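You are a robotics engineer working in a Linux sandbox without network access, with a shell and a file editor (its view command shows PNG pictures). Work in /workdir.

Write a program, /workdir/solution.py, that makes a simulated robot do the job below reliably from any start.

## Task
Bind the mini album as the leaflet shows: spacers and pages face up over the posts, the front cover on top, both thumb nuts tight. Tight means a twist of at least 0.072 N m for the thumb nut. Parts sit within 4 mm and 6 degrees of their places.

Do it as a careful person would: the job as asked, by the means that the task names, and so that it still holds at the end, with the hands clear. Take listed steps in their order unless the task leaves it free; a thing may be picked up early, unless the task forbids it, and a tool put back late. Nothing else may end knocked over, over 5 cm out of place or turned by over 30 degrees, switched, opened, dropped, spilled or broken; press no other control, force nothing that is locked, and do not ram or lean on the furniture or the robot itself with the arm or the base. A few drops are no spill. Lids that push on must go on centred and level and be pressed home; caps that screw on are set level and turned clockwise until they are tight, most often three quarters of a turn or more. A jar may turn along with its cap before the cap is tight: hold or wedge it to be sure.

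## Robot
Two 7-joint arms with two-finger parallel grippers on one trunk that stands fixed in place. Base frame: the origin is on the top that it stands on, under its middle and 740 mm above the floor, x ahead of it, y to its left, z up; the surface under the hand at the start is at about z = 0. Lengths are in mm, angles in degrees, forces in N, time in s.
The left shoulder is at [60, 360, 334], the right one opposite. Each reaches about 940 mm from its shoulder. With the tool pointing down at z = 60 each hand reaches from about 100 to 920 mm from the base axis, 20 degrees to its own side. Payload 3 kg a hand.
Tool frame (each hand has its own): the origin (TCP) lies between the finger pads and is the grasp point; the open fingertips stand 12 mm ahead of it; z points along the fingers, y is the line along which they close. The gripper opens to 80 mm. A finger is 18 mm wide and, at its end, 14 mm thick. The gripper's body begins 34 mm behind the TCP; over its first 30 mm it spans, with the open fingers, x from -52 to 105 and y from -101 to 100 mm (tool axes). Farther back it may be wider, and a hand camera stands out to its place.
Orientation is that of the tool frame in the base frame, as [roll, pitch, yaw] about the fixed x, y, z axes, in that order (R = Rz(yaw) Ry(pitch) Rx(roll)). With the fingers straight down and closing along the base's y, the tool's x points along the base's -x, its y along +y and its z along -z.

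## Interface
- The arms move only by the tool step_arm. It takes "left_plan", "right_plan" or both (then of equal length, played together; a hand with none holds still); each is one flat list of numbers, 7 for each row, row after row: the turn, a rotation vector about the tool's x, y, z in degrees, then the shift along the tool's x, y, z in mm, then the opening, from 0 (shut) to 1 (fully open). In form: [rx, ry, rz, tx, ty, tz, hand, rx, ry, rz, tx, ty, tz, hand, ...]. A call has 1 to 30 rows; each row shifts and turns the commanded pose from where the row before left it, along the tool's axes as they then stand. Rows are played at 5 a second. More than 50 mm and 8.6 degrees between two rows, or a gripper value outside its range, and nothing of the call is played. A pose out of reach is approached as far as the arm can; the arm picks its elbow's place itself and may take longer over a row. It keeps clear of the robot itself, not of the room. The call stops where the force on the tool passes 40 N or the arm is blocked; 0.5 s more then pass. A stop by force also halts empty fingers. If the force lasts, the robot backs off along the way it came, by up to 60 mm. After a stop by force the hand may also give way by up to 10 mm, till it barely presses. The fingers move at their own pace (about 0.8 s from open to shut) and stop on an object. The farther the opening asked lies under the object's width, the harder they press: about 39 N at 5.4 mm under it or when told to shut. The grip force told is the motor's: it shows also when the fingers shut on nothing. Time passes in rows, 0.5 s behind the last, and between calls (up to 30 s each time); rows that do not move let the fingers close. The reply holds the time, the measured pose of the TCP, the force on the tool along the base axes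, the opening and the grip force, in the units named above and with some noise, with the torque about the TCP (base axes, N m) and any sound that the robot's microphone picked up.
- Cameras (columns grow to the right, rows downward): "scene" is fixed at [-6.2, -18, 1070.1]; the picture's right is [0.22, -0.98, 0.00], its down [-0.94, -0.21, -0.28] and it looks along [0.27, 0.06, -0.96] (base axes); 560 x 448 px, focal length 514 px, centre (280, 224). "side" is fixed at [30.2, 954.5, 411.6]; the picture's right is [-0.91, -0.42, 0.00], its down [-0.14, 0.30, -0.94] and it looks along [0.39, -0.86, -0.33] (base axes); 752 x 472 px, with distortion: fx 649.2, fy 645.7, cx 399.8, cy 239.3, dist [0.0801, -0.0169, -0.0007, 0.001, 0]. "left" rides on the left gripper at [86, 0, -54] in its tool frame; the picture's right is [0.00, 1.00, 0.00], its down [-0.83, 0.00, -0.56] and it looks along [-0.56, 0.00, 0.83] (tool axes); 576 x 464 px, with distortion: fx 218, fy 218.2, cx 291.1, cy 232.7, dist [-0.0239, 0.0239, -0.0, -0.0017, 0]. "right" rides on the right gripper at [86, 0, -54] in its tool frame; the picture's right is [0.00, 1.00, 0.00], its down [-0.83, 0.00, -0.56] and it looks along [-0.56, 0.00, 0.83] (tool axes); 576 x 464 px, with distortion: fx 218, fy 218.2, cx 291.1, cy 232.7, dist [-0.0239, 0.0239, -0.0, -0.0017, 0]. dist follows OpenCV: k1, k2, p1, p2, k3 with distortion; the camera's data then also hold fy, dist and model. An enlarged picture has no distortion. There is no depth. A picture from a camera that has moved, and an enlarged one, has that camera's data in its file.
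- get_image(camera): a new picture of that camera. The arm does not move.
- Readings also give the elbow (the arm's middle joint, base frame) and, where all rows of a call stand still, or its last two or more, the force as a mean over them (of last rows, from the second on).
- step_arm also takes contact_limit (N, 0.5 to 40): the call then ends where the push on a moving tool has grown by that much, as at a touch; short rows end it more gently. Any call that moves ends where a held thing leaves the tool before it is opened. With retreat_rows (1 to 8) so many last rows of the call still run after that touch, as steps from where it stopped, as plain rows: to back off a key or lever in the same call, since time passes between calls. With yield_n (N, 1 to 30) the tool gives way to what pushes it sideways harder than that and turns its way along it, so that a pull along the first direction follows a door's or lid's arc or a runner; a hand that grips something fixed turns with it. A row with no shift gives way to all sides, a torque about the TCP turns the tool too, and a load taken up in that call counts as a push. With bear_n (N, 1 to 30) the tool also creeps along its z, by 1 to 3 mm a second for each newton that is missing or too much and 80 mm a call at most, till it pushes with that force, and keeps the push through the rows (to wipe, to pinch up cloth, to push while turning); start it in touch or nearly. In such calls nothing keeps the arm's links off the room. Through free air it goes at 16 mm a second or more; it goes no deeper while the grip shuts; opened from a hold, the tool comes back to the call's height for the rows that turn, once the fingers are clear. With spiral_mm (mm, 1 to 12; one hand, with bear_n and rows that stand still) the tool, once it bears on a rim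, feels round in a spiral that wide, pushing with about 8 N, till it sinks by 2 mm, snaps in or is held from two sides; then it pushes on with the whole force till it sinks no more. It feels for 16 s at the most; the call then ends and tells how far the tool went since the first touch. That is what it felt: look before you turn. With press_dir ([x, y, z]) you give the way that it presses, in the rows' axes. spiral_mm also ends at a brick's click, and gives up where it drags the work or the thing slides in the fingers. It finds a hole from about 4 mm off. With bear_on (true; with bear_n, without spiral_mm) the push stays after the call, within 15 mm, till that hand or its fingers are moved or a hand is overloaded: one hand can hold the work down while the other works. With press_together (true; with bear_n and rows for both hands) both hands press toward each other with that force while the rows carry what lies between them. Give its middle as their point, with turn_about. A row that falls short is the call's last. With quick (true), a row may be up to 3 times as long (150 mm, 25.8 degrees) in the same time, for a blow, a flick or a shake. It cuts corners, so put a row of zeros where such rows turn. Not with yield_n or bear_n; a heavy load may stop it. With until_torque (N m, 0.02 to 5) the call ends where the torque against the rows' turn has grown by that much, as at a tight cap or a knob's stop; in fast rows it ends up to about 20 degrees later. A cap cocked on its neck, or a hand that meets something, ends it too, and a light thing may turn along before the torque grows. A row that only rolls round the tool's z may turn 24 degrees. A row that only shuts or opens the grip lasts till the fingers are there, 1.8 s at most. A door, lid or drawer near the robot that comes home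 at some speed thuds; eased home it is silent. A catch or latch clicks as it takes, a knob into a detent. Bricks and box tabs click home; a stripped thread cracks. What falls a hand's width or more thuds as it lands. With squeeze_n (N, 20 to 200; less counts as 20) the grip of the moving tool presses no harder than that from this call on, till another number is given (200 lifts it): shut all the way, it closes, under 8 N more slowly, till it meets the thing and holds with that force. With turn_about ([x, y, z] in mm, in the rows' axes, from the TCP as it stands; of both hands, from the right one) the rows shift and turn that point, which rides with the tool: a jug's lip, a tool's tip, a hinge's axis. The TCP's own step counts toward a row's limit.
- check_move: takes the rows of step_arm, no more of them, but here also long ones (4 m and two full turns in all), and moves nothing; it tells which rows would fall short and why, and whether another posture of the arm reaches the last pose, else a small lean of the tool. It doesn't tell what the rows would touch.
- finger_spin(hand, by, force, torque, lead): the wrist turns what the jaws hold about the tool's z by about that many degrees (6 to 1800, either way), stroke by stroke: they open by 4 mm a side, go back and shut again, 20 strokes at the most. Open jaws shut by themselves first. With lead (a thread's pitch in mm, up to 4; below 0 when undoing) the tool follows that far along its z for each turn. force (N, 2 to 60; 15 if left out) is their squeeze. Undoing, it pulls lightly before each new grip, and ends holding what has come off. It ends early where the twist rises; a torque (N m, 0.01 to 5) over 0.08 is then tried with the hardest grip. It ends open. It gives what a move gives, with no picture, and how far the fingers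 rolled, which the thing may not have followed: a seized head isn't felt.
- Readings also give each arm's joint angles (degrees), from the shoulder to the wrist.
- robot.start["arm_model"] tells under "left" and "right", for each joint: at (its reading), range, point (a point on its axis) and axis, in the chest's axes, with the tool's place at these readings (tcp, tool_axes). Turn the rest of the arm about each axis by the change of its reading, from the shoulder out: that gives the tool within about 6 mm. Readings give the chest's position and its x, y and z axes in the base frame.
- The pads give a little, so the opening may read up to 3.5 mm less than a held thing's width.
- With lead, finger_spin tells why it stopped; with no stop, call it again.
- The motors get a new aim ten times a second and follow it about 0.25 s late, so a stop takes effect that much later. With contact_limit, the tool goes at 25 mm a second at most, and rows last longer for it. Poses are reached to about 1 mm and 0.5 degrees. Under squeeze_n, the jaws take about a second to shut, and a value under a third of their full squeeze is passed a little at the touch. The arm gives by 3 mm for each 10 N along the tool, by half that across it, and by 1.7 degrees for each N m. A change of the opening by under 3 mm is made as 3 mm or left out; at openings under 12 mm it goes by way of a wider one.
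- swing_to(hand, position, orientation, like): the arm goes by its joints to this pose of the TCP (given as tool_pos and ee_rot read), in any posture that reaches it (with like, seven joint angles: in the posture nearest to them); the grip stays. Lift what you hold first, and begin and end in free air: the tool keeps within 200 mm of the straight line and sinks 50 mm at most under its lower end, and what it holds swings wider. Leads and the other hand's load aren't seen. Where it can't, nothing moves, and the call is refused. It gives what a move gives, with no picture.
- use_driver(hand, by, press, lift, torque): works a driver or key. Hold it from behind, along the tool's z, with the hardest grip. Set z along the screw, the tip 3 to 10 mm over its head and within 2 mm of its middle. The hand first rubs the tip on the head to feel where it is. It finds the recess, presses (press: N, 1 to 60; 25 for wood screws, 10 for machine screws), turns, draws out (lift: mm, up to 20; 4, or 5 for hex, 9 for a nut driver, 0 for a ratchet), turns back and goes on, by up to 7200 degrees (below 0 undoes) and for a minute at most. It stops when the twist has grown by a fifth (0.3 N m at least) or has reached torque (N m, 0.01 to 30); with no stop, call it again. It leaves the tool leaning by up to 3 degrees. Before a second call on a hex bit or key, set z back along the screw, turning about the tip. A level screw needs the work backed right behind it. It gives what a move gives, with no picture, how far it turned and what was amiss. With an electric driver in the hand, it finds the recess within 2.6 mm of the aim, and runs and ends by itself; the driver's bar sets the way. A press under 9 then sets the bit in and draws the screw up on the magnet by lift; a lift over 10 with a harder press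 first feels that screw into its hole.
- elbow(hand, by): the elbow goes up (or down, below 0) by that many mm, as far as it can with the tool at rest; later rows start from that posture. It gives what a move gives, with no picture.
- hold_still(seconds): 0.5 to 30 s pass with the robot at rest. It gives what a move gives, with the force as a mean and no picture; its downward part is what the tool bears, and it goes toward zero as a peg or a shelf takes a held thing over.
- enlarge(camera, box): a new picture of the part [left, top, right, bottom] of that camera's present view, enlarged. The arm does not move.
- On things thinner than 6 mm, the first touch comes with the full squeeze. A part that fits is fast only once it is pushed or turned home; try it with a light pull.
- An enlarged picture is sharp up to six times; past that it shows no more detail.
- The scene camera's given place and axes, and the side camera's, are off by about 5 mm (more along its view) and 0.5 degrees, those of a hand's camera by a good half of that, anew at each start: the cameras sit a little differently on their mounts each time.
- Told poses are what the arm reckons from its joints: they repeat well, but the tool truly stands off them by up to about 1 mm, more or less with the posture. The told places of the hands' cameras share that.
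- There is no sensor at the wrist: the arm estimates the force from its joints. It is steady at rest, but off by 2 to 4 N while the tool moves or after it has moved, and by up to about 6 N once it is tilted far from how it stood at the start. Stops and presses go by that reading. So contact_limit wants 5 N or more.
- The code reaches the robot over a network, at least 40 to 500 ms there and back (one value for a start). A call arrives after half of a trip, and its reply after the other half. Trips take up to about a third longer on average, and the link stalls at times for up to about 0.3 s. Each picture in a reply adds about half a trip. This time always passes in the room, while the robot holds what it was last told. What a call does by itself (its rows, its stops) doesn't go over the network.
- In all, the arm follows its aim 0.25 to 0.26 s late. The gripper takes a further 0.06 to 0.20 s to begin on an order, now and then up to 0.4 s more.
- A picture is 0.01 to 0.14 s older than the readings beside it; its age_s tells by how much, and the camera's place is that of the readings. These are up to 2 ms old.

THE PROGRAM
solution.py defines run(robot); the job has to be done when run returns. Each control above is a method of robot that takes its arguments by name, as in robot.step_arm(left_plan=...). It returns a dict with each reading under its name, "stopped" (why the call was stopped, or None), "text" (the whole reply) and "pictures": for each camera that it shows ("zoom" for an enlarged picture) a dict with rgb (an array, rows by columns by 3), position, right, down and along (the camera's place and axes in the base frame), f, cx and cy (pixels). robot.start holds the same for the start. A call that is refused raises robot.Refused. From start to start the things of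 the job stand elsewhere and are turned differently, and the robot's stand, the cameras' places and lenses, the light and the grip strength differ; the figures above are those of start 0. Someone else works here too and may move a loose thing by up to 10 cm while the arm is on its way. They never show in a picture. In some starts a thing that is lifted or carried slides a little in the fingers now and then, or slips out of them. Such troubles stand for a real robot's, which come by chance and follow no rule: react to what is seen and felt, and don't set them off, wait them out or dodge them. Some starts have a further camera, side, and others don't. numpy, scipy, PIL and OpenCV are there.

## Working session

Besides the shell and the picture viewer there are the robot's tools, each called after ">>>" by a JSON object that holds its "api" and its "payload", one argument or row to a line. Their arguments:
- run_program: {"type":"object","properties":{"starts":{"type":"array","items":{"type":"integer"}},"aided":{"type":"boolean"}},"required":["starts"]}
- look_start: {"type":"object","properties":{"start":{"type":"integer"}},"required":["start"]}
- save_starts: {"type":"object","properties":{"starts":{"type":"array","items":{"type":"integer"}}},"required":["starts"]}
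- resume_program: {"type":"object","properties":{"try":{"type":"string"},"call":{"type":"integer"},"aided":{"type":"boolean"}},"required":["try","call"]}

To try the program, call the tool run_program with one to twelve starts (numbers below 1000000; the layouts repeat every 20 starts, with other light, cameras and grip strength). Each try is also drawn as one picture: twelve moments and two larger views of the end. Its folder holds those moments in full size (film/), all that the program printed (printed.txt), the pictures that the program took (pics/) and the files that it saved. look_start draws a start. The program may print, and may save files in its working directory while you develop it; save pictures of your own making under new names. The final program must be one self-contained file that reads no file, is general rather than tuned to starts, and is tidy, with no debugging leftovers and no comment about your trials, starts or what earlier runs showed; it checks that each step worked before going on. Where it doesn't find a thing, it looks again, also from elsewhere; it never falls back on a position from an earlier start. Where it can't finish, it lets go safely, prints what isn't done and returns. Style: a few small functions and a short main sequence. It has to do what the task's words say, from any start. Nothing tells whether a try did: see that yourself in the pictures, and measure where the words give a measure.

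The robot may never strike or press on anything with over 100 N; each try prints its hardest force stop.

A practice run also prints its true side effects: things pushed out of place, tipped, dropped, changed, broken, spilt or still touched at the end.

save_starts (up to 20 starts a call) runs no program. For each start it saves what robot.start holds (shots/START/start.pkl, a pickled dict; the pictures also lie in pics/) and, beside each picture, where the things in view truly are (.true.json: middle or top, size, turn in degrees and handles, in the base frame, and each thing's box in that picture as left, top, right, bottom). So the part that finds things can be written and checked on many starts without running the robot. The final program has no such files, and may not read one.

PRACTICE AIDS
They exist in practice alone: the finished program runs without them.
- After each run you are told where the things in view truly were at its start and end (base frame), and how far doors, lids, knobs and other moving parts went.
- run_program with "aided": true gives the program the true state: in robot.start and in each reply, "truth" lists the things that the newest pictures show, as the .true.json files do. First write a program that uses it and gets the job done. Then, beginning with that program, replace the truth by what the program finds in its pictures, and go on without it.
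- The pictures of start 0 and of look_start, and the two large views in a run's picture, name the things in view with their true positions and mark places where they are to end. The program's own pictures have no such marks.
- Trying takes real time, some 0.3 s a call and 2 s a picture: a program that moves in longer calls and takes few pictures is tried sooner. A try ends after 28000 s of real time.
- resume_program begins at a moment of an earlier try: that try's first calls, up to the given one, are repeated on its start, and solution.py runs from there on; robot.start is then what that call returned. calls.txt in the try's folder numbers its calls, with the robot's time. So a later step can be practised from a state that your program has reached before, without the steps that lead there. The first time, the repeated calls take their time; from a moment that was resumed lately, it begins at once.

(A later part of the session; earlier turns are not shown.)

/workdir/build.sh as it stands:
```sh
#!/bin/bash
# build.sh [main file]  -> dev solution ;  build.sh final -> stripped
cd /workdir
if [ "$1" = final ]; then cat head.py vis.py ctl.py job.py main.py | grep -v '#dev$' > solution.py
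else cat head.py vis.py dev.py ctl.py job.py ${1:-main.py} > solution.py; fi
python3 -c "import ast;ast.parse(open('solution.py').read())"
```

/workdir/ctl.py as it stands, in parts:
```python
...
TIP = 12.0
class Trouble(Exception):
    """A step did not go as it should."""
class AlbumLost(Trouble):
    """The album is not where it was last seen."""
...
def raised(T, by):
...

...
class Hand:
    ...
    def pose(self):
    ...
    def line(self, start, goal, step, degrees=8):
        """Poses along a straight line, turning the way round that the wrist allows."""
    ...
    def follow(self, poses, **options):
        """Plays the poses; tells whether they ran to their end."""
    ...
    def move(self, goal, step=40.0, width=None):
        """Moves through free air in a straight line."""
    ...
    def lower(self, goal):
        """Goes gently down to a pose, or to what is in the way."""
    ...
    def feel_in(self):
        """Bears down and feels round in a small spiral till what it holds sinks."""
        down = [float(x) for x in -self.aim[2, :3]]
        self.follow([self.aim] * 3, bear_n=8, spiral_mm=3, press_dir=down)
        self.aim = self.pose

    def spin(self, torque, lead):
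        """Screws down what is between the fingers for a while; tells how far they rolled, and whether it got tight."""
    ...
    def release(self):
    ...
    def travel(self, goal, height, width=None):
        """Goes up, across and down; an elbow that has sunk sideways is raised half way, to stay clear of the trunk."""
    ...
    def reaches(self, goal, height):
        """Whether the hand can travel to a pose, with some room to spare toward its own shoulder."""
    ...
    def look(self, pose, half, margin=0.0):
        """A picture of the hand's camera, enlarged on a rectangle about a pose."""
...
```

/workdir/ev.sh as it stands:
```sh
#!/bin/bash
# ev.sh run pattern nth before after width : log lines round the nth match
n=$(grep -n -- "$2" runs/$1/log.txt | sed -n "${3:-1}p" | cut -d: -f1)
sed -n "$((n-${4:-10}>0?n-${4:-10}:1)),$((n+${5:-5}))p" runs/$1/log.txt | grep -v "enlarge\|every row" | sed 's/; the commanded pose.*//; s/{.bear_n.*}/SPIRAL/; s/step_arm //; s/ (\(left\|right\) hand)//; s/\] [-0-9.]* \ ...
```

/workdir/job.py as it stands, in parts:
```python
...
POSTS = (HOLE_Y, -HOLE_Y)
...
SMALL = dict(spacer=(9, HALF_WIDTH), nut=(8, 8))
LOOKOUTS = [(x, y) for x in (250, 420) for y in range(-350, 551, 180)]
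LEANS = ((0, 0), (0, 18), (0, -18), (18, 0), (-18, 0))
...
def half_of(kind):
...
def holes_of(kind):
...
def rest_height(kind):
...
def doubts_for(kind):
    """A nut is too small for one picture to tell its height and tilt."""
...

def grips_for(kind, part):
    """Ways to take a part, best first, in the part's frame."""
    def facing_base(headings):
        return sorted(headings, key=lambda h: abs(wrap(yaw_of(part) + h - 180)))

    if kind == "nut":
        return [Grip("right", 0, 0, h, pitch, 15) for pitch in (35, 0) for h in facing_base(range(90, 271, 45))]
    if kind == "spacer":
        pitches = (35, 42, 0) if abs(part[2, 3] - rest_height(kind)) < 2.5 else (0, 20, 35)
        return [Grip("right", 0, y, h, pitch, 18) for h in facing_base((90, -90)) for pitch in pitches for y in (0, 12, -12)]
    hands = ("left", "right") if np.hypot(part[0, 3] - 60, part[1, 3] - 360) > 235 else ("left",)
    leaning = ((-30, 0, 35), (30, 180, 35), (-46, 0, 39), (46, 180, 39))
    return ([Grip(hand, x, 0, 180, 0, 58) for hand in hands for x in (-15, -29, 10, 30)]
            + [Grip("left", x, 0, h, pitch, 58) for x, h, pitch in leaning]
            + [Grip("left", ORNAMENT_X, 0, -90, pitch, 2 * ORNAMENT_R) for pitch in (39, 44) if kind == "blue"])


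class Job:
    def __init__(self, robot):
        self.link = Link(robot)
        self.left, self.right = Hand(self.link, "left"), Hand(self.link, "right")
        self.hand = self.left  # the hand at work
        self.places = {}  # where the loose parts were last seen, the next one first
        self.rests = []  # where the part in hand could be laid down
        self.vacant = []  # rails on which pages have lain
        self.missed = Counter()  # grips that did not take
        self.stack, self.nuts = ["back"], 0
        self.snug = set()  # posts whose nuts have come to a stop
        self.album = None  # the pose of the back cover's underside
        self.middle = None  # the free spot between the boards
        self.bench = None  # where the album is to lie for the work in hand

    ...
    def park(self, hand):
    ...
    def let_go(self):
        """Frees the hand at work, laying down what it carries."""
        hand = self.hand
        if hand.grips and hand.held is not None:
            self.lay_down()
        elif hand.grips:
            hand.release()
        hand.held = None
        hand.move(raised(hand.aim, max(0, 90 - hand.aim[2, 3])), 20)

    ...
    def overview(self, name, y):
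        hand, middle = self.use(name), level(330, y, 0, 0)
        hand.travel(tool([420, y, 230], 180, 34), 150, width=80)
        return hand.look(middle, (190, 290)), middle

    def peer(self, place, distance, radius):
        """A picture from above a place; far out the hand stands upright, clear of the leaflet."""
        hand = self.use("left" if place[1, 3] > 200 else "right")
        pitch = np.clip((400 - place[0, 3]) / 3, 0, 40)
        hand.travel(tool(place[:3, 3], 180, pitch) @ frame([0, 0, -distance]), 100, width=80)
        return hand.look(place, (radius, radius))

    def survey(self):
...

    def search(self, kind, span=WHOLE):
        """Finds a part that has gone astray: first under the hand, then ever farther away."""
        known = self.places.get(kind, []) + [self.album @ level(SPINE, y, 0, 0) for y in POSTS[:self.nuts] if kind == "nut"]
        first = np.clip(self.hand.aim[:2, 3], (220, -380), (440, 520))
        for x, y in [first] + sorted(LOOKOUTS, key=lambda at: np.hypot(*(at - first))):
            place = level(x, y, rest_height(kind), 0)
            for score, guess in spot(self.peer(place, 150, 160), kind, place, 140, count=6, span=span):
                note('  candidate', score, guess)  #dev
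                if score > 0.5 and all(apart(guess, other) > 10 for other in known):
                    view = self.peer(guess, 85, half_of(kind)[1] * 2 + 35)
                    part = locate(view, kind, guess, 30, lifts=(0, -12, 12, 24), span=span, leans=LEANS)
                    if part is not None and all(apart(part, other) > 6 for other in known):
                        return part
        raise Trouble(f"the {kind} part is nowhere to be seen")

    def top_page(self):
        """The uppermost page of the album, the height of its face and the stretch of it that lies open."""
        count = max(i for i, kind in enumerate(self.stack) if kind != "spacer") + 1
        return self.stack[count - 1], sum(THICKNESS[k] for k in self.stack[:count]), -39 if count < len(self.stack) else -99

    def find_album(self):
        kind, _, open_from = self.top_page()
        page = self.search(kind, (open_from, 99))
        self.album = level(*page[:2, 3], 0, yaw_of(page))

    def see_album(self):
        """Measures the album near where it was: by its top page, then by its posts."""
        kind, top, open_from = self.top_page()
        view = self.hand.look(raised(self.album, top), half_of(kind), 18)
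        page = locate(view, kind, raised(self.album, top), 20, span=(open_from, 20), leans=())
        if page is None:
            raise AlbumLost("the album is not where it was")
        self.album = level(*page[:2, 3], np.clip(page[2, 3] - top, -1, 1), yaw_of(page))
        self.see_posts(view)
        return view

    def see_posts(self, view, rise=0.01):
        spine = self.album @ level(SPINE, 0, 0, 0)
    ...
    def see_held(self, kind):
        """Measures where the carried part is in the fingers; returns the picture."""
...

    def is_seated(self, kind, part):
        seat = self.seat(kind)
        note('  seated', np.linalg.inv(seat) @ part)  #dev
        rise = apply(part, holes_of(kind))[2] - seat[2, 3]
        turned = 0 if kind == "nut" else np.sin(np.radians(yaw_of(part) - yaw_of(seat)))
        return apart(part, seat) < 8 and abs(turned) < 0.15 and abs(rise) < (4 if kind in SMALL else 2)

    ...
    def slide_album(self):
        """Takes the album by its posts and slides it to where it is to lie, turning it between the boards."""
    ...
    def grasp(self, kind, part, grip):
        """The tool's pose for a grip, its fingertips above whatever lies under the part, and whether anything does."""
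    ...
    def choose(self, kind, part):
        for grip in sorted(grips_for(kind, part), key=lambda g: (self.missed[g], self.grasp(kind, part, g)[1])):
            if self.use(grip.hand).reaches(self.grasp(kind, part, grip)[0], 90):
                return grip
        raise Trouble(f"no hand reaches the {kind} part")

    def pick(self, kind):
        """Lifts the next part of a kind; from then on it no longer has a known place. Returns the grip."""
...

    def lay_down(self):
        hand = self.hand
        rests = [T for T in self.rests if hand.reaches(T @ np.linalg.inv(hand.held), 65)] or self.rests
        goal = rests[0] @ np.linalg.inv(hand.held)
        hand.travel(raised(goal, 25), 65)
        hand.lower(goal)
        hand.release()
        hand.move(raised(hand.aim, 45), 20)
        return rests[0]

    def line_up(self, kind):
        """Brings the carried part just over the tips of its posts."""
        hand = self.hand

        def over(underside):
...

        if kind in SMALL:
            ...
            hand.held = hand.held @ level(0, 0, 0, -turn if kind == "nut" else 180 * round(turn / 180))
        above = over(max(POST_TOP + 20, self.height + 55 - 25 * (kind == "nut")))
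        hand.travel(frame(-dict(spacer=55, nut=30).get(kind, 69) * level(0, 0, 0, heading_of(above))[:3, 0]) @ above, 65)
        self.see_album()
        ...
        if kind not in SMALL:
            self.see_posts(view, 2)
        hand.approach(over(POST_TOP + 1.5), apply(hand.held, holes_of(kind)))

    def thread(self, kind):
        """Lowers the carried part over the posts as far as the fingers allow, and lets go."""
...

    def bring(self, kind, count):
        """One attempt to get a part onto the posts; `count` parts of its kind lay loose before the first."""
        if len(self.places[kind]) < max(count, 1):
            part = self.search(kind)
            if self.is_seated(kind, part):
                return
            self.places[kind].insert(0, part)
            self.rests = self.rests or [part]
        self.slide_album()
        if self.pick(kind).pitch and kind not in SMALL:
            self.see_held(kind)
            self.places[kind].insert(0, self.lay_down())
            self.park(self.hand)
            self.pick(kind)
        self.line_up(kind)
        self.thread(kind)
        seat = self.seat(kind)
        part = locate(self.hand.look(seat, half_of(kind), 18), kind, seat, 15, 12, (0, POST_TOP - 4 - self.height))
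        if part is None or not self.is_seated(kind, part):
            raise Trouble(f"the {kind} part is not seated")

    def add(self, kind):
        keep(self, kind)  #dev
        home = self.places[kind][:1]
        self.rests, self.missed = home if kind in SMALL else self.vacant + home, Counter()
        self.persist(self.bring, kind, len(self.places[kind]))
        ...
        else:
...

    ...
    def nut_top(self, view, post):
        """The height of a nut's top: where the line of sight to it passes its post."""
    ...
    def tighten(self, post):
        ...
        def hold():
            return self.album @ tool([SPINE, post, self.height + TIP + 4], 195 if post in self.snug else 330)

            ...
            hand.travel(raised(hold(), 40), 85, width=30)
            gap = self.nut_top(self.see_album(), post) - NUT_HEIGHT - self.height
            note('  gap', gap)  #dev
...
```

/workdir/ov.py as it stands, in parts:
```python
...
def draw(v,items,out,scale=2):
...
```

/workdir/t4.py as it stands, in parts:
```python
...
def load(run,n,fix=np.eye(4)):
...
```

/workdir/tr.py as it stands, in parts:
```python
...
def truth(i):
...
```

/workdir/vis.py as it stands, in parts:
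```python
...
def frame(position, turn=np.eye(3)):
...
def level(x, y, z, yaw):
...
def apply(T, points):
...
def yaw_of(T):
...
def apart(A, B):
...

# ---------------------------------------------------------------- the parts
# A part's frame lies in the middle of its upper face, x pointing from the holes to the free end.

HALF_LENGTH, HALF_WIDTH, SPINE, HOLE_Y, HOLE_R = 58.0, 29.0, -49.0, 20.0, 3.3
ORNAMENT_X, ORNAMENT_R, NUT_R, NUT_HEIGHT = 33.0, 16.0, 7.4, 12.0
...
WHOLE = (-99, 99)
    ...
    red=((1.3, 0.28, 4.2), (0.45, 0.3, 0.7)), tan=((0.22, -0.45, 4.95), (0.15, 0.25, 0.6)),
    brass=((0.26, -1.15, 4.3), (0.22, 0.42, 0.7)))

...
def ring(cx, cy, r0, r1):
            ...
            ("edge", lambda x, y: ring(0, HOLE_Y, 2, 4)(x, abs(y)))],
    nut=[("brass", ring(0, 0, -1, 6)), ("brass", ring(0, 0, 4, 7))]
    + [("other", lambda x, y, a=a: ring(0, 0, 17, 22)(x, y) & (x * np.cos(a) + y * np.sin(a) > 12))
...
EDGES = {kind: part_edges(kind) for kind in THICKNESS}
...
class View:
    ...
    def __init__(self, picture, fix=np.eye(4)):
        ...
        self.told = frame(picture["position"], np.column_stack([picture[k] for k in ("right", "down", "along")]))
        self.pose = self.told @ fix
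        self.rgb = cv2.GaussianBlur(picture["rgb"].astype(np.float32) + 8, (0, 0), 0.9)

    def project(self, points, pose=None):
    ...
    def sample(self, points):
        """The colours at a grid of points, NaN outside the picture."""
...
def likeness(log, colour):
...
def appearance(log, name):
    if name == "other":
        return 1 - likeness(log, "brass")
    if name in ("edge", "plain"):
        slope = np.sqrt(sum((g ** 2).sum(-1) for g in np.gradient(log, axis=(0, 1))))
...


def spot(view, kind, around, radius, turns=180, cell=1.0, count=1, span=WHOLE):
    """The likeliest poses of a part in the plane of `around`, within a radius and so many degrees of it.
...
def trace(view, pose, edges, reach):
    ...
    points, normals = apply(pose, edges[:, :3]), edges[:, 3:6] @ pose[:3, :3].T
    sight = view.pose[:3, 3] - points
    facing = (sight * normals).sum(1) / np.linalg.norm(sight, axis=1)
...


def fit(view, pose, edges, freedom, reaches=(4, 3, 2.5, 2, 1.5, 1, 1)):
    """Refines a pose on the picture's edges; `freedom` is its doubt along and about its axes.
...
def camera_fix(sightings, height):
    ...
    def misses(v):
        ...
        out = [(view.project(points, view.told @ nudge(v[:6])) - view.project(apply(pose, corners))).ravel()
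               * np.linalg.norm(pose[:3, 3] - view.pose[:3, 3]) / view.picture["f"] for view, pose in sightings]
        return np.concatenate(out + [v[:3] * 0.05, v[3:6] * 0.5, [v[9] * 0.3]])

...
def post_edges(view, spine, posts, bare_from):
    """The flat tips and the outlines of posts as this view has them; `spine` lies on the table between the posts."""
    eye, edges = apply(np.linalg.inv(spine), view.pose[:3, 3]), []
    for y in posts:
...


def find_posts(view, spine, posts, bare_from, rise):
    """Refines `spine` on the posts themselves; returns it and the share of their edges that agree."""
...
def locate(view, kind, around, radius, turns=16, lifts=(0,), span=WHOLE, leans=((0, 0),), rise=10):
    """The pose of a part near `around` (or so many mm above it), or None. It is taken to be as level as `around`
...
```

```bash
cd /workdir; ./ev.sh 030_start5 '!!!!! the right hand was stopped' 1 14 8 220; cd runs; python3 ../mont.py m 380 3 030_start5/c343.jpg 030_start8/c427.jpg 030_start8/c433.jpg 030_start9/c378.jpg 030_start9/c384.jpg 030_start15/c344.jpg
```

```text
   locate nut 24 score 0.50 agree 0.17 [429.5 -56.5 48.0 y-0.0 t0.0]
  candidate 0.50 [444.2 -50.0 18.0 y0.0 t0.0]
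  candidate 0.50 [442.2 -78.0 18.0 y0.0 t0.0]
  candidate 0.49 [379.2 -125.0 18.0 y0.0 t0.0]
#382 R  [420.0, 10.2, 167.9] [-0.3, -0.4, -1.8] 80.00 0.1
  candidate 0.79 [521.0 -3.0 18.0 y0.0 t0.0]
#384 R  [521.0, -2.7, 103.1] [0.4, -0.1, -1.6] 80.00 0.1
   locate nut 24 score 0.92 agree 0.82 [554.4 -2.7 39.2 y-0.1 t20.6]
  seated [272.7 -16.0 -5.8 y-3.0 t20.6]
  grip Grip(hand='right', x=0, y=0, heading=180, pitch=35, width=15)
#387 R  [537.5, 1.7, 107.8] [-4.6, 0.3, -0.2] 50.20 0.0 stops so far: 1, the hardest at 44 N stopped in row 3: the force on the tool passed its limit at 44 N (the readings are from after the stop)
!!!!! the right hand was stopped: stopped in row 3: the force on the tool passed its limit at 44 N (the readings are from after the stop)
#388 R  [535.6, 1.1, 107.9] [-3.3, -0.2, -1.2] 33.20 0.1 stops so far: 1, the hardest at 44 N
#389 R  [439.6, 0.1, 168.8] [0.0, 0.9, -1.9] 80.00 0.0 stops so far: 1, the hardest at 44 N
  candidate 0.80 [532.0 0.7 18.0 y0.0 t0.0]
#391 R  [531.3, -0.4, 102.5] [0.3, -0.8, -0.7] 80.00 0.1 stops so far: 1, the hardest at 44 N
   locate nut 24 score 0.92 agree 0.76 [546.1 1.4 -11.1 y-0.0 t22.3]
  seated [264.6 -11.5 -56.1 y-3.0 t22.3]
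```

View /workdir/v/m.png

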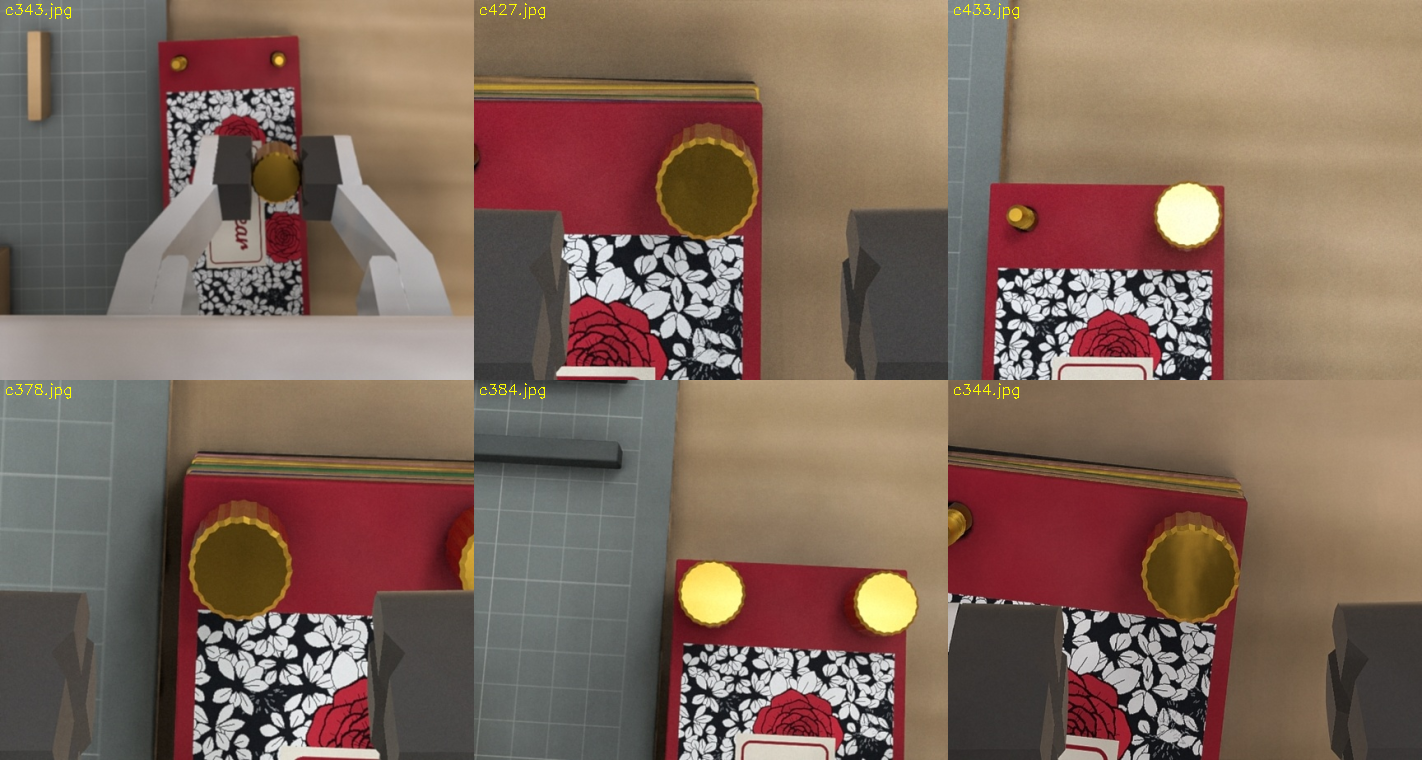

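```bash
cd /workdir; ./ev.sh 030_start8 '!!!!! the pink' 1 26 62 150
```

```text
#77 R  [309.6, 356.2, 61.6] [0.9, -1.5, 0.7] 57.10 25.7
#78 R  [309.7, 356.1, 64.9] [0.2, -1.7, -0.3] 57.10 26.2
#79 R  [336.5, 56.7, 67.8] [-0.7, -0.5, -0.4] 57.10 26.2
   locate back None score 1 agree 1.00 [335.0 111.7 4.3 y-89.9 t0.0]
  posts 0.79 [1.9 -2.1 0.0 y0.4 t0.0] album [333.3 109.8 1.0 y-89.5 t0.0]
#81 R  [335.4, 124.2, 58.6] [-0.1, -0.5, 0.5] 57.10 25.8
   locate pink None score 1 agree 0.85 [335.1 109.5 54.4 y-89.5 t1.0]
  in hand change [0.3 0.5 0.4 y-0.0 t1.0]
  posts 0.97 [-2.0 2.1 0.6 y-0.4 t0.0] album [335.1 111.9 1.6 y-89.9 t0.0]
#83 R  [336.3, 126.8, 45.4] [1.1, -1.4, 0.3] 57.10 25.8
  approach miss [-0.8, -0.15, 0.99]
#84 R  [335.8, 126.8, 45.8] [-0.7, 1.1, 0.1] 57.10 26.3
  approach miss [-0.3, -0.15, 0.59]
#85 R T [335.3, 127.1, 36.1] [0.8, -0.9, 0.5] 57.10 26.0 stopped in row 8: touch
  underside 28.57 10.05 False
#86 R SPIRAL [338.3, 126.1, 15.4] [0.5, 0.4, 8.5] 57.10 25.7 the right tool went since the first touch: [2.8, -0.6, 0.0]
  underside 7.75 10.05 True
#87 R  [338.3, 124.4, 15.4] [-0.5, -0.3, 5.3] 57.10 26.0
#88 R G [338.3, 124.2, 15.7] [-0.2, -0.4, 0.9] 70.00 0.0
#89 R  [338.0, 124.4, 68.2] [1.0, -0.9, -0.8] 70.00 0.1
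#90 R  [338.4, 126.1, 72.9] [-0.6, -1.6, 0.5] 70.00 0.0
   locate pink 0 score 0.95 agree 0.90 [343.5 109.9 9.0 y-90.0 t0.0]
  seated [2.0 8.4 -0.6 y-0.1 t0.0]
!!!!! the pink part is not seated
#92 R  [338.2, 126.0, 90.0] [1.5, 1.4, -0.3] 70.00 0.1
#93 R  [338.1, 125.7, 100.0] [-0.1, 0.1, 0.2] 70.00 0.1
#94 R  [380.1, 125.6, 145.2] [0.6, 0.1, -0.3] 80.10 0.1
#95 R  [391.1, 125.8, 156.6] [1.4, 0.0, 0.7] 80.10 0.2
  candidate 0.99 [343.3 112.1 16.0 y-92.0 t0.0]
#97 R  [370.6, 111.8, 100.3] [-1.1, 0.0, 1.0] 80.10 0.2
#98 R  [370.5, 111.9, 96.8] [-0.9, 0.0, -0.1] 80.10 0.1
   locate pink None score 1 agree 0.90 [343.6 110.5 9.2 y-90.1 t0.0]
  seated [1.5 8.5 -0.4 y-0.2 t0.0]
#100 R  [370.5, 112.0, 119.9] [-0.2, -0.4, 1.3] 80.10 0.1
#101 R  [348.6, -470.6, 299.6] [-0.9, -0.3, 0.4] 80.10 0.0
#102 swing_to R  [348.2, -470.8, 299.5] [-0.5, -0.7, 0.3] 80.10 0.0
  grip Grip(hand='left', x=-15, y=0, heading=180, pitch=0, width=58)
#104 L  [343.0, 125.3, 89.5] [-1.6, -0.3, 2.2] 76.00 0.1
#105 L  [343.8, 125.1, 63.6] [-1.3, -2.0, 1.6] 76.00 0.1
   locate pink None score 1 agree 0.88 [343.9 111.8 8.6 y-90.0 t0.0]
#107 L T [344.0, 126.6, 18.3] [-1.6, -1.0, 3.3] 76.00 0.2
#108 L T [343.8, 126.9, 19.1] [-1.2, -1.2, 1.7] 76.00 0.0
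#109 L G [343.7, 127.2, 18.8] [0.0, -1.3, 1.3] 57.00 26.2
#110 L  [344.1, 127.3, 58.9] [-0.3, 0.8, 0.8] 0.00 0.2 stopped in row 4: the held thing left the tool
!!!!! the left hand was stopped: stopped in row 4: the held thing left the tool
#111 L  [343.4, 127.1, 90.3] [-1.6, -3.0, 1.3] 0.00 18.4
#112 L  [343.6, 127.2, 120.0] [0.3, -2.5, 0.5] 0.00 18.5
#113 L  [419.9, 500.6, 400.1] [-0.9, -0.3, 0.2] 0.00 18.3
#114 R  [390.3, 128.5, 159.4] [1.0, -0.9, 0.1] 80.10 0.0
  candidate 0.99 [344.1 112.3 16.0 y-92.0 t0.0]
#116 R  [369.2, 113.4, 101.5] [0.0, 0.3, 0.1] 80.10 0.0
#117 R  [369.3, 113.7, 98.1] [-0.5, 0.1, 0.2] 80.10 0.1
   locate pink None score 1 agree 0.89 [344.1 110.6 9.0 y-90.0 t0.0]
  seated [1.3 9.0 -0.6 y-0.1 t0.0]
#119 R  [369.1, 112.9, 121.2] [-0.1, -0.4, -0.7] 80.10 0.0
#120 R  [350.6, -469.9, 299.5] [-1.0, -0.9, 0.2] 80.10 0.1
  grip Grip(hand='left', x=-15, y=0, heading=180, pitch=0, width=58)
#122 L  [343.8, 125.7, 90.5] [-2.0, -1.2, 0.9] 75.80 0.0
#123 L  [343.9, 125.7, 65.4] [-1.6, 0.4, 1.7] 75.80 0.1
   locate pink None score 1 agree 0.87 [344.6 112.3 8.8 y-90.0 t0.0]
#125 L T [343.9, 127.0, 20.0] [-2.4, -1.3, 1.6] 75.80 0.1
#126 L G [343.8, 127.1, 20.0] [-1.8, -1.6, 4.2] 0.00 18.0
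!!!!! the fingers missed the pink part
#127 L  [343.2, 127.2, 89.9] [-1.2, -0.5, -1.2] 0.00 17.5
#128 L  [343.6, 127.1, 119.8] [-2.0, -0.6, 0.9] 0.00 18.0
#129 L  [419.9, 499.5, 399.9] [-0.4, -2.8, 2.4] 0.00 17.8
#130 R  [390.3, 126.9, 158.7] [0.6, -1.8, 1.3] 80.10 0.1
  candidate 1.00 [325.6 111.3 16.0 y-92.0 t0.0]
#132 R  [359.1, 111.6, 101.2] [0.2, 0.8, 1.5] 80.10 0.0
#133 R  [359.2, 111.6, 94.4] [0.5, -1.3, 1.4] 80.10 0.1
   locate pink None score 1 agree 0.91 [325.6 109.4 9.3 y-92.8 t0.0]
  seated [2.5 -9.5 -0.3 y-2.9 t0.0]
#135 R  [358.7, 111.6, 121.4] [-0.8, -0.2, 0.4] 80.10 0.1
#136 R  [354.2, -215.2, 221.9] [0.3, 0.5, 0.2] 80.10 0.0
#137 elbow R {'by': 200} [354.3, -215.1, 221.9] [0.4, 0.4, 0.2] 80.10 0.1 right hand out of reach, approached as far as the arm can: row 1
#138 R  [350.4, -469.9, 299.7] [0.6, -1.5, 0.6] 80.10 0.1
```

```bash
cd /workdir; ls runs/030_start9/state*; cat > t8.py <<'EOF'
exec(open('ov.py').read())
import glob
def F(run): 
    return [h['fix'] for h in pickle.load(open(sorted(glob.glob('runs/%s/state_*.pkl'%run))[-1],'rb'))[2]]
tiles=[]
for run,n,P in (('030_start9',384,level(285.6,-41.5,45,0)),('030_start9',378,level(287.6,-41.5,45,0)),('030_start8',427,level(288,0,45,0)),('030_start15',344,level(298,26,45,0)),('030_start8',433,level(288,0,45,0)),('030_start5',335,level(294.3,-273,18,0)),('030_start5',343,level(312.6,-1.5,70.5,0))):
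    v=load(run,n,F(run)[1])
    x,y=np.meshgrid(np.arange(-110,111)/10,np.arange(-110,111)/10)
    im=np.nan_to_num(v.sample(apply(P,np.stack([x,y,0*x],-1)))-8).clip(0,255).astype(np.uint8)[:,:,::-1].copy()
    print(run,n,im[100:120,100:120].mean((0,1))[::-1].round())
    cv2.line(im,(110-75,215),(110+75,215),(0,255,0),1); cv2.line(im,(110-67,210),(110+67,210),(255,255,0),1)
    tiles.append(cv2.resize(im,None,fx=1.5,fy=1.5))
tiles.append(0*tiles[0])
cv2.imwrite('v/m.png',np.vstack([np.hstack(tiles[:4]),np.hstack(tiles[4:])]))
EOF
python3 t8.py; grep -h "posts " runs/030_*/log.txt | awk '{print $2, $3, $4}' | tr -d '[' | sort -n | head -24 | tr '\n' ';'
```

```text
runs/030_start9/state_029.pkl
runs/030_start9/state_061.pkl
runs/030_start9/state_086.pkl
runs/030_start9/state_112.pkl
runs/030_start9/state_137.pkl
runs/030_start9/state_159.pkl
runs/030_start9/state_181.pkl
runs/030_start9/state_199.pkl
runs/030_start9/state_246.pkl
runs/030_start9/state_272.pkl
runs/030_start9/state_304.pkl
runs/030_start9/state_338.pkl
runs/030_start9/state_357.pkl
030_start9 384 [253. 238. 118.]
030_start9 378 [81. 60. 15.]
030_start8 427 [80. 59. 16.]
030_start15 344 [120.  88.  28.]
030_start8 433 [253. 253. 221.]
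030_start5 335 [132.  98.  31.]
030_start5 343 [97. 71. 20.]
0.00 -2.0 -2.0;0.00 1.8 0.0;0.00 1.8 0.0;0.00 2.0 0.0;0.00 2.0 0.0;the posts are;the posts are;the posts are;the posts are;the posts are;the posts are;0.51 1.7 0.1;0.60 0.3 0.6;0.62 1.9 2.3;0.69 1.8 -2.2;0.75 1.6 0.5;0.76 -1.3 -0.2;0.77 -0.3 0.5;0.79 -0.7 0.5;0.79 1.9 -2.1;0.80 0.9 -1.7;0.81 0.6 0.8;0.83 -0.8 0.5;0.83 0.3 0.1;
```

View /workdir/v/m.png

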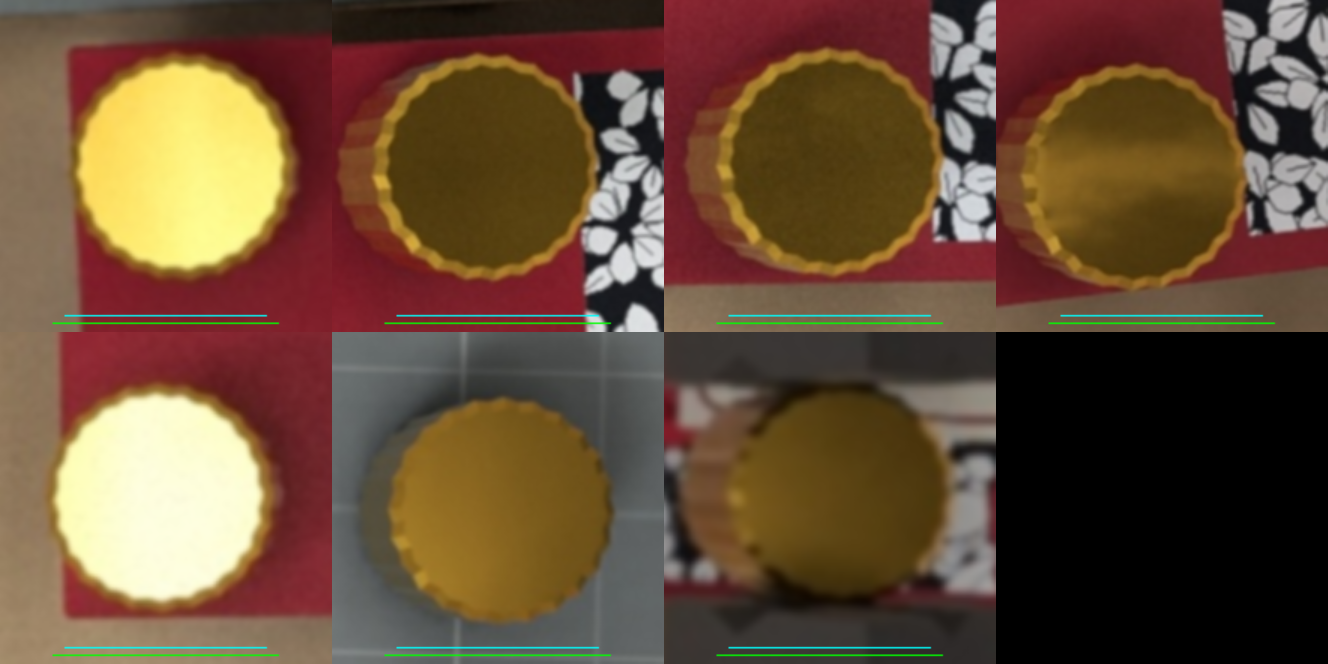

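```bash
cd /workdir; python3 - <<'EOF'
from tr import truth
import numpy as np
for i in range(20):
    t=[t for t in truth(i) if 'leaflet' in t['name']][0]
    b=[t for t in truth(i) if 'back' in t['name']][0]
    print(i,t['centre'],t['size'],t['yaw'],t['tilt'],b['centre'][:2])
EOF
grep -h -A1 "locate nut" runs/030_*/log.txt | grep "in hand"; grep -h "gap\|finger_spin" runs/030_start9/log.txt | cut -c1-250;  grep -h "gap\|finger_spin" runs/030_start15/log.txt | cut -c1-250
```

```text
0 [650.0, 108.0, 133.0] [420.0, 193.0, 265.0] -90.0 0 [359.0, 105.0]
1 [649.0, 94.0, 133.0] [420.0, 193.0, 265.0] -91.0 0 [387.0, 151.0]
2 [643.0, 96.0, 133.0] [420.0, 193.0, 265.0] -91.0 0 [392.0, 136.0]
3 [642.0, 41.0, 133.0] [420.0, 193.0, 265.0] -89.0 0 [351.0, 61.0]
4 [638.0, 100.0, 133.0] [420.0, 193.0, 265.0] -90.0 0 [368.0, 102.0]
5 [591.0, 93.0, 133.0] [420.0, 193.0, 265.0] -89.0 0 [332.0, 113.0]
6 [585.0, 210.0, 133.0] [420.0, 193.0, 265.0] -89.0 0 [293.0, 118.0]
7 [593.0, 76.0, 133.0] [420.0, 193.0, 265.0] -90.0 0 [345.0, 187.0]
8 [583.0, 115.0, 133.0] [420.0, 193.0, 265.0] -91.0 0 [297.0, 144.0]
9 [643.0, 27.0, 133.0] [420.0, 193.0, 265.0] -88.0 0 [388.0, 68.0]
10 [647.0, 137.0, 133.0] [420.0, 193.0, 265.0] -91.0 0 [367.0, 133.0]
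11 [643.0, 42.0, 133.0] [420.0, 193.0, 265.0] -91.0 0 [380.0, 27.0]
12 [649.0, 5.0, 133.0] [420.0, 193.0, 265.0] -90.0 0 [377.0, -4.0]
13 [643.0, 150.0, 133.0] [420.0, 193.0, 265.0] -90.0 0 [406.0, 167.0]
14 [637.0, 8.0, 133.0] [420.0, 193.0, 265.0] -87.0 0 [400.0, 5.0]
15 [626.0, 127.0, 133.0] [420.0, 193.0, 265.0] -87.0 0 [389.0, 122.0]
16 [642.0, 170.0, 133.0] [420.0, 193.0, 265.0] -92.0 0 [358.0, 207.0]
17 [651.0, 26.0, 133.0] [420.0, 193.0, 265.0] -90.0 0 [367.0, 38.0]
18 [638.0, 50.0, 133.0] [420.0, 193.0, 265.0] -90.0 0 [364.0, 25.0]
19 [636.0, 99.0, 133.0] [420.0, 193.0, 265.0] -88.0 0 [345.0, 13.0]
  in hand change [-0.2 -0.2 0.0 y-0.0 t0.0]
  in hand change [0.8 -0.3 0.1 y-0.0 t0.0]
  in hand change [0.3 -0.2 0.1 y-0.0 t0.0]
  in hand change [0.7 -0.9 0.0 y-0.0 t0.0]
  gap 4.28
#343 finger_spin R {'by': 1800, 'force': 15, 'torque': 0.105, 'lead': 0.8} [286.4, -2.0, 41.9] [0.5, 0.1, -1.6] 24.50 0.00 0.16 [83, 20, -20, 149, 30, 14, 120] fingers rolled: 1130.0 strokes: 7
  gap 2.76
#350 finger_spin R {'by': 1800, 'force': 15, 'torque': 0.105, 'lead': 0.8} [287.2, -2.9, 42.7] [1.0, -0.9, -0.7] 24.20 0.10 0.14 [54, 18, 3, 150, -6, 12, 12] fingers rolled: 1038.0 strokes: 8 stopped: the twist at the wrist rose to the torque asked f
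  gap 0.26
#356 finger_spin R {'by': 1800, 'force': 15, 'torque': 0.105, 'lead': 0.8} [289.6, -1.5, 44.8] [0.3, 1.1, -0.2] 24.20 0.10 0.27 [63, 18, -4, 150, 6, 12, 66] fingers rolled: 12.0 strokes: 2 stopped: the twist at the wrist rose to the torque asked for
```

```bash
cd /workdir; python3 - <<'EOF'
s=open('vis.py').read()
s=s.replace('''# ---------------------------------------------------------------- the parts
''','''def crossing(a, b, c, d):
    """The point of the line through a and b that is nearest to the line through c and d."""
    return a + (b - a) * np.linalg.lstsq(np.column_stack([b - a, c - d]), c - a, rcond=None)[0][0]


# ---------------------------------------------------------------- the parts
''')
s=s.replace('''    brass=((0.26, -1.15, 4.3), (0.22, 0.42, 0.7)))''','''    brass=((0.26, -1.15, 4.3), (0.22, 0.42, 0.7)), glare=((0.05, -0.5, 5.45), (0.15, 0.4, 0.25)))''')
s=s.replace('''nut=[("brass", ring(0, 0, -1, 6)), ("brass", ring(0, 0, 4, 7))]''','''nut=[("metal", ring(0, 0, -1, 6)), ("metal", ring(0, 0, 4, 7))]''')
s=s.replace('''    if name == "other":
        return 1 - likeness(log, "brass")
''','''    if name in ("metal", "other"):
        metal = np.maximum(likeness(log, "brass"), likeness(log, "glare"))
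        return metal if name == "metal" else 1 - metal
''')
s=s.replace('''        self.pose = self.told @ fix
''','''        self.pose = self.told @ fix
        self.eye = self.pose[:3, 3]
''')
s=s.replace("sight = view.pose[:3, 3] - points","sight = view.eye - points").replace("pose[:3, 3] - view.pose[:3, 3])","pose[:3, 3] - view.eye)").replace("apply(np.linalg.inv(spine), view.pose[:3, 3])","apply(np.linalg.inv(spine), view.eye)")
open('vis.py','w').write(s)

s=open('ctl.py').read()
s=s.replace('''        self.follow([self.aim] * 3, bear_n=8, spiral_mm=3, press_dir=down)
        self.aim = self.pose
''','''        self.follow([self.aim] * 3, bear_n=8, spiral_mm=3, press_dir=down)
        self.follow([raised(self.aim, 3)] * 4)
        self.aim = self.pose
''')
s=s.replace('"""Bears down and feels round in a small spiral till what it holds sinks."""','"""Bears down, feels round in a small spiral till what it holds sinks, and eases off."""')
open('ctl.py','w').write(s)

s=open('job.py').read()
def rep(a,b):
    global s
    assert s.count(a)==1,(s.count(a),a)
    s=s.replace(a,b)
def method(name,new):
    global s
    i=s.index('    def %s('%name)
    import re
    m=re.search(r'\n\n    (def |# ---|@)',s[i:])
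    j=i+m.start()+1 if m else len(s)
    s=s[:i]+new.lstrip('\n')+s[j:]
rep('''        self.rests = []  # where the part in hand could be laid down
''','''        self.kind, self.rests = None, []  # the part in work, and where it could be laid down
''')
rep('''def grips_for(kind, part):''','''def by_leaflet(place, margin=0):
    return place[0, 3] > 470 - margin and -215 < place[1, 3] < 425


def grips_for(kind, part):''')
rep('''        for grip in sorted(grips_for(kind, part), key=lambda g: (self.missed[g], self.grasp(kind, part, g)[1])):
''','''        grips = [g for g in grips_for(kind, part) if not (g.pitch and by_leaflet(part, 50))]
        for grip in sorted(grips, key=lambda g: (self.missed[g], self.grasp(kind, part, g)[1])):
''')
method('search','''
    def search(self, kind, span=WHOLE):
        """Finds a part that has gone astray: first under the hand, then ever farther away."""
        known = self.places.get(kind, []) + [self.album @ level(SPINE, y, 0, 0) for y in POSTS if kind == "nut" and self.album is not None]
        first = np.clip(self.hand.aim[:2, 3], (220, -380), (420, 520))
        for x, y in [first] + sorted(LOOKOUTS, key=lambda at: np.hypot(*(at - first))):
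            place = level(x, y, rest_height(kind), 0)
            for score, guess in spot(self.peer(place, 150, 160), kind, place, 140, count=6, span=span):
                note('  candidate', score, guess)  #dev
                if score > 0.55 and not by_leaflet(guess) and all(apart(guess, other) > 10 for other in known):
                    part = self.examine(kind, guess, span)
                    if part is not None and all(apart(part, other) > 6 for other in known):
                        return part
        raise Trouble(f"the {kind} part is nowhere to be seen")

    def examine(self, kind, guess, span):
        """A close look at what may be a part; a nut is placed by a second look from the side."""
        view, lifts = self.peer(guess, 85, half_of(kind)[1] * 2 + 35), (0, -12, 12, 24)
        part = locate(view, kind, guess, 30, lifts=lifts, span=span, leans=() if kind == "nut" else LEANS)
        if part is None or kind != "nut":
            return part
        self.hand.move(level(0, 45 * self.hand.side, 0, 0) @ self.hand.aim)
        second = self.hand.look(part, half_of(kind), 25)
        again = locate(second, kind, part, 20, leans=())
        return None if again is None else frame(crossing(view.eye, part[:3, 3], second.eye, again[:3, 3]))
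''')
method('see_album','''
    def see_album(self):
        """Measures the album near where it was: by its top page, then by its posts."""
        kind, top, open_from = self.top_page()
        view = self.hand.look(raised(self.album, top), half_of(kind), 18)
        page = locate(view, kind, raised(self.album, top), 20, span=(open_from, 20), leans=(), rise=1)
        if page is None or abs(page[2, 3] - top) > 4:
            raise AlbumLost("the album is not where it was")
        self.album = level(*page[:2, 3], np.clip(page[2, 3] - top, -1.5, 1.5), yaw_of(page))
        self.see_posts(view, self.album)
        return view
''')
method('see_posts','''
    def see_posts(self, view, album, rise=0.01):
        """Looks for the bare posts of an album with this pose; where they are, the album's pose follows them."""
        spine = album @ level(SPINE, 0, 0, 0)
        posts, agree = find_posts(view, spine, POSTS[self.nuts:], self.height + 3, rise) if self.nuts < 2 else (spine, 0)
        note('  posts', agree, np.linalg.inv(spine) @ posts, 'album', posts @ level(-SPINE, 0, 0, 0))  #dev
        found = agree > 0.7 + 0.08 * apart(posts, spine)
        if found:
            self.album = posts @ level(-SPINE, 0, 0, 0)
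        return found
''')
rep("self.see_posts(view, 2)","self.see_posts(view, self.album, 2)")
method('is_seated','''
    def is_seated(self, kind):
        """Whether the part in work is seen to lie on its posts, which may have been dragged along a little."""
        view = self.see_album() if kind == "nut" else self.hand.look(self.seat(kind), half_of(kind), 22)
        seat = self.seat(kind)
        part = locate(view, kind, seat, 20, 12, **doubts_for(kind))
        if part is None:
            return False
        note('  seated', np.linalg.inv(seat) @ part)  #dev
        if kind == "nut":
            return apart(part, seat) < 5
        holes = apply(part, holes_of(kind))
        threaded = self.see_posts(view, level(*holes[:2], self.album[2, 3], yaw_of(part)) @ level(-SPINE, 0, 0, 0))
        return (threaded or apart(part, seat) < 6) and abs(holes[2] - seat[2, 3]) < (4 if kind in SMALL else 2.5)
''')
method('lay_down','''
    def lay_down(self):
        hand = self.hand
        rest = next((T for T in self.rests if hand.reaches(T @ np.linalg.inv(hand.held), 70)), self.rests[0])
        goal = rest @ np.linalg.inv(hand.held)
        hand.travel(raised(goal, 25), 70)
        hand.lower(goal)
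        hand.release()
        self.places[self.kind].insert(0, rest)
        hand.move(raised(hand.aim, 45), 20)
''')
rep('''frame(-dict(spacer=55, nut=30).get(kind, 69) *''','''frame(-(55 if kind in SMALL else 69) *''')
rep('''self.height + 55 - 25 * (kind == "nut")))''','''self.height + (30 if kind == "nut" else 55)))''')
method('bring','''
    def bring(self, kind, count):
        """One attempt to get a part onto the posts; `count` parts of its kind lay loose before the first."""
        if len(self.places[kind]) < max(count, 1):
            self.peer(self.seat(kind), 70, 20)
            if self.is_seated(kind):
                return
            self.places[kind].insert(0, self.search(kind))
            self.rests = self.rests or self.places[kind][:1]
        self.slide_album()
        if self.pick(kind).pitch and kind not in SMALL:
            self.see_held(kind)
            self.lay_down()
            self.park(self.hand)
            self.pick(kind)
        self.line_up(kind)
        self.thread(kind)
        if not self.is_seated(kind):
            raise Trouble(f"the {kind} part is not seated")
''')
rep('''        home = self.places[kind][:1]
''','''        self.kind, home = kind, self.places[kind][:1]
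''')
method('nut_top','''
    def gap_under_nut(self, view, post):
        """How high a nut stands over the cover, from where the line of sight to it passes its post."""
        seat = self.album @ level(SPINE, post, self.height + NUT_HEIGHT, 0)
        nut = locate(view, "nut", raised(seat, 2), 10, **doubts_for("nut"))
        if nut is None:
            raise AlbumLost("the nut is not seen on its post")
        return crossing(*apply(seat, [[0, 0, 0], [0, 0, 1]]), view.eye, nut[:3, 3])[2] - seat[2, 3]
''')
rep("gap = self.nut_top(self.see_album(), post) - NUT_HEIGHT - self.height","gap = self.gap_under_nut(self.see_album(), post)")
rep("self.height + TIP + 4]","self.height + TIP + 5.5]")
# peer: position and picture apart
rep('''    def peer(self, place, distance, radius):
        """A picture from above a place; far out the hand stands upright, clear of the leaflet."""
''','''    def hover(self, place, distance):
        """Brings a hand over a place to look at it; far out it stands upright, clear of the leaflet."""
''')
rep('''        return hand.look(place, (radius, radius))
''','''        return hand
''')
rep("spot(self.peer(place, 150, 160), kind","spot(self.hover(place, 150).look(place, (160, 160)), kind")
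rep("view, lifts = self.peer(guess, 85, half_of(kind)[1] * 2 + 35), (0, -12, 12, 24)\n        part = locate(view, kind, guess, 30, lifts=lifts,","view = self.hover(guess, 85).look(guess, half_of(kind), 45)\n        part = locate(view, kind, guess, 30, lifts=(0, -12, 12, 24),")
rep("self.peer(self.seat(kind), 70, 20)","self.hover(self.seat(kind), 80)")
open('job.py','w').write(s)
EOF
./build.sh; cat > t9.py <<'EOF'
exec(open('ov.py').read())
import glob
def note(*a): print(*[ (np.round(x[:3,3],1).tolist(),round(yaw_of(x),1)) if isinstance(x,np.ndarray) else round(x,2) if isinstance(x,float) else x for x in a])
def F(run): 
    return [h['fix'] for h in pickle.load(open(sorted(glob.glob('runs/%s/state_*.pkl'%run))[-1],'rb'))[2]]
v=load('030_start5',343,F('030_start5')[1]); locate(v,'front',level(335,-17,29,2),20,span=(-99,20),leans=(),rise=1)
for run,n,P in (('030_start9',384,level(285.6,-41.5,45,0)),('030_start9',378,level(287.6,-41.5,45,0)),('030_start8',427,level(288,0,45,0)),('030_start15',344,level(298,26,45,0)),('030_start8',433,level(288,0,45,0))):
    locate(load(run,n,F(run)[1]),'nut',P@level(6,5,0,0),20,12,leans=(),rise=.2)
for run in ('030_start5','030_start8','030_start9','030_start15'):
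    n=[int(l.split()[0][1:]) for l in open('runs/%s/log.txt'%run) if 'enlarge R' in l][0]
    print([(round(s,2),np.round(T[:2,3]).tolist()) for s,T in spot(load(run,n),'nut',level(330,-170,18,0),300,cell=1.5,count=4)])
EOF
python3 t9.py
```

```text
   locate front 0 score 0.86 agree 0.48 ([334.4, -18.4, 29.0], np.float64(2.3))
   locate nut 0 score 0.88 agree 0.57 ([287.0, -41.5, 45.0], np.float64(0.0))
   locate nut 0 score 0.91 agree 0.73 ([290.5, -41.5, 45.0], np.float64(0.0))
   locate nut 0 score 0.88 agree 0.62 ([290.5, -0.9, 45.0], np.float64(0.0))
   locate nut 0 score 0.9 agree 0.63 ([298.2, 26.8, 45.0], np.float64(0.0))
   locate nut 0 score 0.84 agree 0.43 ([286.9, -0.1, 45.0], np.float64(0.0))
[(0.86, [375.0, -280.0]), (0.84, [300.0, -266.0]), (0.78, [543.0, -102.0]), (0.77, [312.0, -191.0])]
[(0.9, [348.0, -276.0]), (0.89, [288.0, -275.0]), (0.77, [268.0, -191.0]), (0.76, [303.0, -198.0])]
[(0.89, [381.0, -281.0]), (0.88, [321.0, -278.0]), (0.76, [306.0, -194.0]), (0.76, [339.0, -200.0])]
[(0.87, [378.0, -244.0]), (0.86, [312.0, -250.0]), (0.83, [390.0, 98.0]), (0.78, [543.0, -36.0])]
```

```bash
cd /workdir; cat > t8.py <<'EOF'
exec(open('ov.py').read())
import glob
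def F(run): 
    return [h['fix'] for h in pickle.load(open(sorted(glob.glob('runs/%s/state_*.pkl'%run))[-1],'rb'))[2]]
v=load('030_start5',343,F('030_start5')[1])
E=EDGES['front']; E=E[E[:,0]<20]
p,a=fit(v,level(334.4,-18.4,29,2.3),E,[10,10,1,.01,.01,10]); print(p[:3,3],a)
draw(v,[(p,E)],'o',1.7)
EOF
python3 t8.py
```

```text
[331.29691088 -18.566711    28.97473856] 0.694560669456067
```

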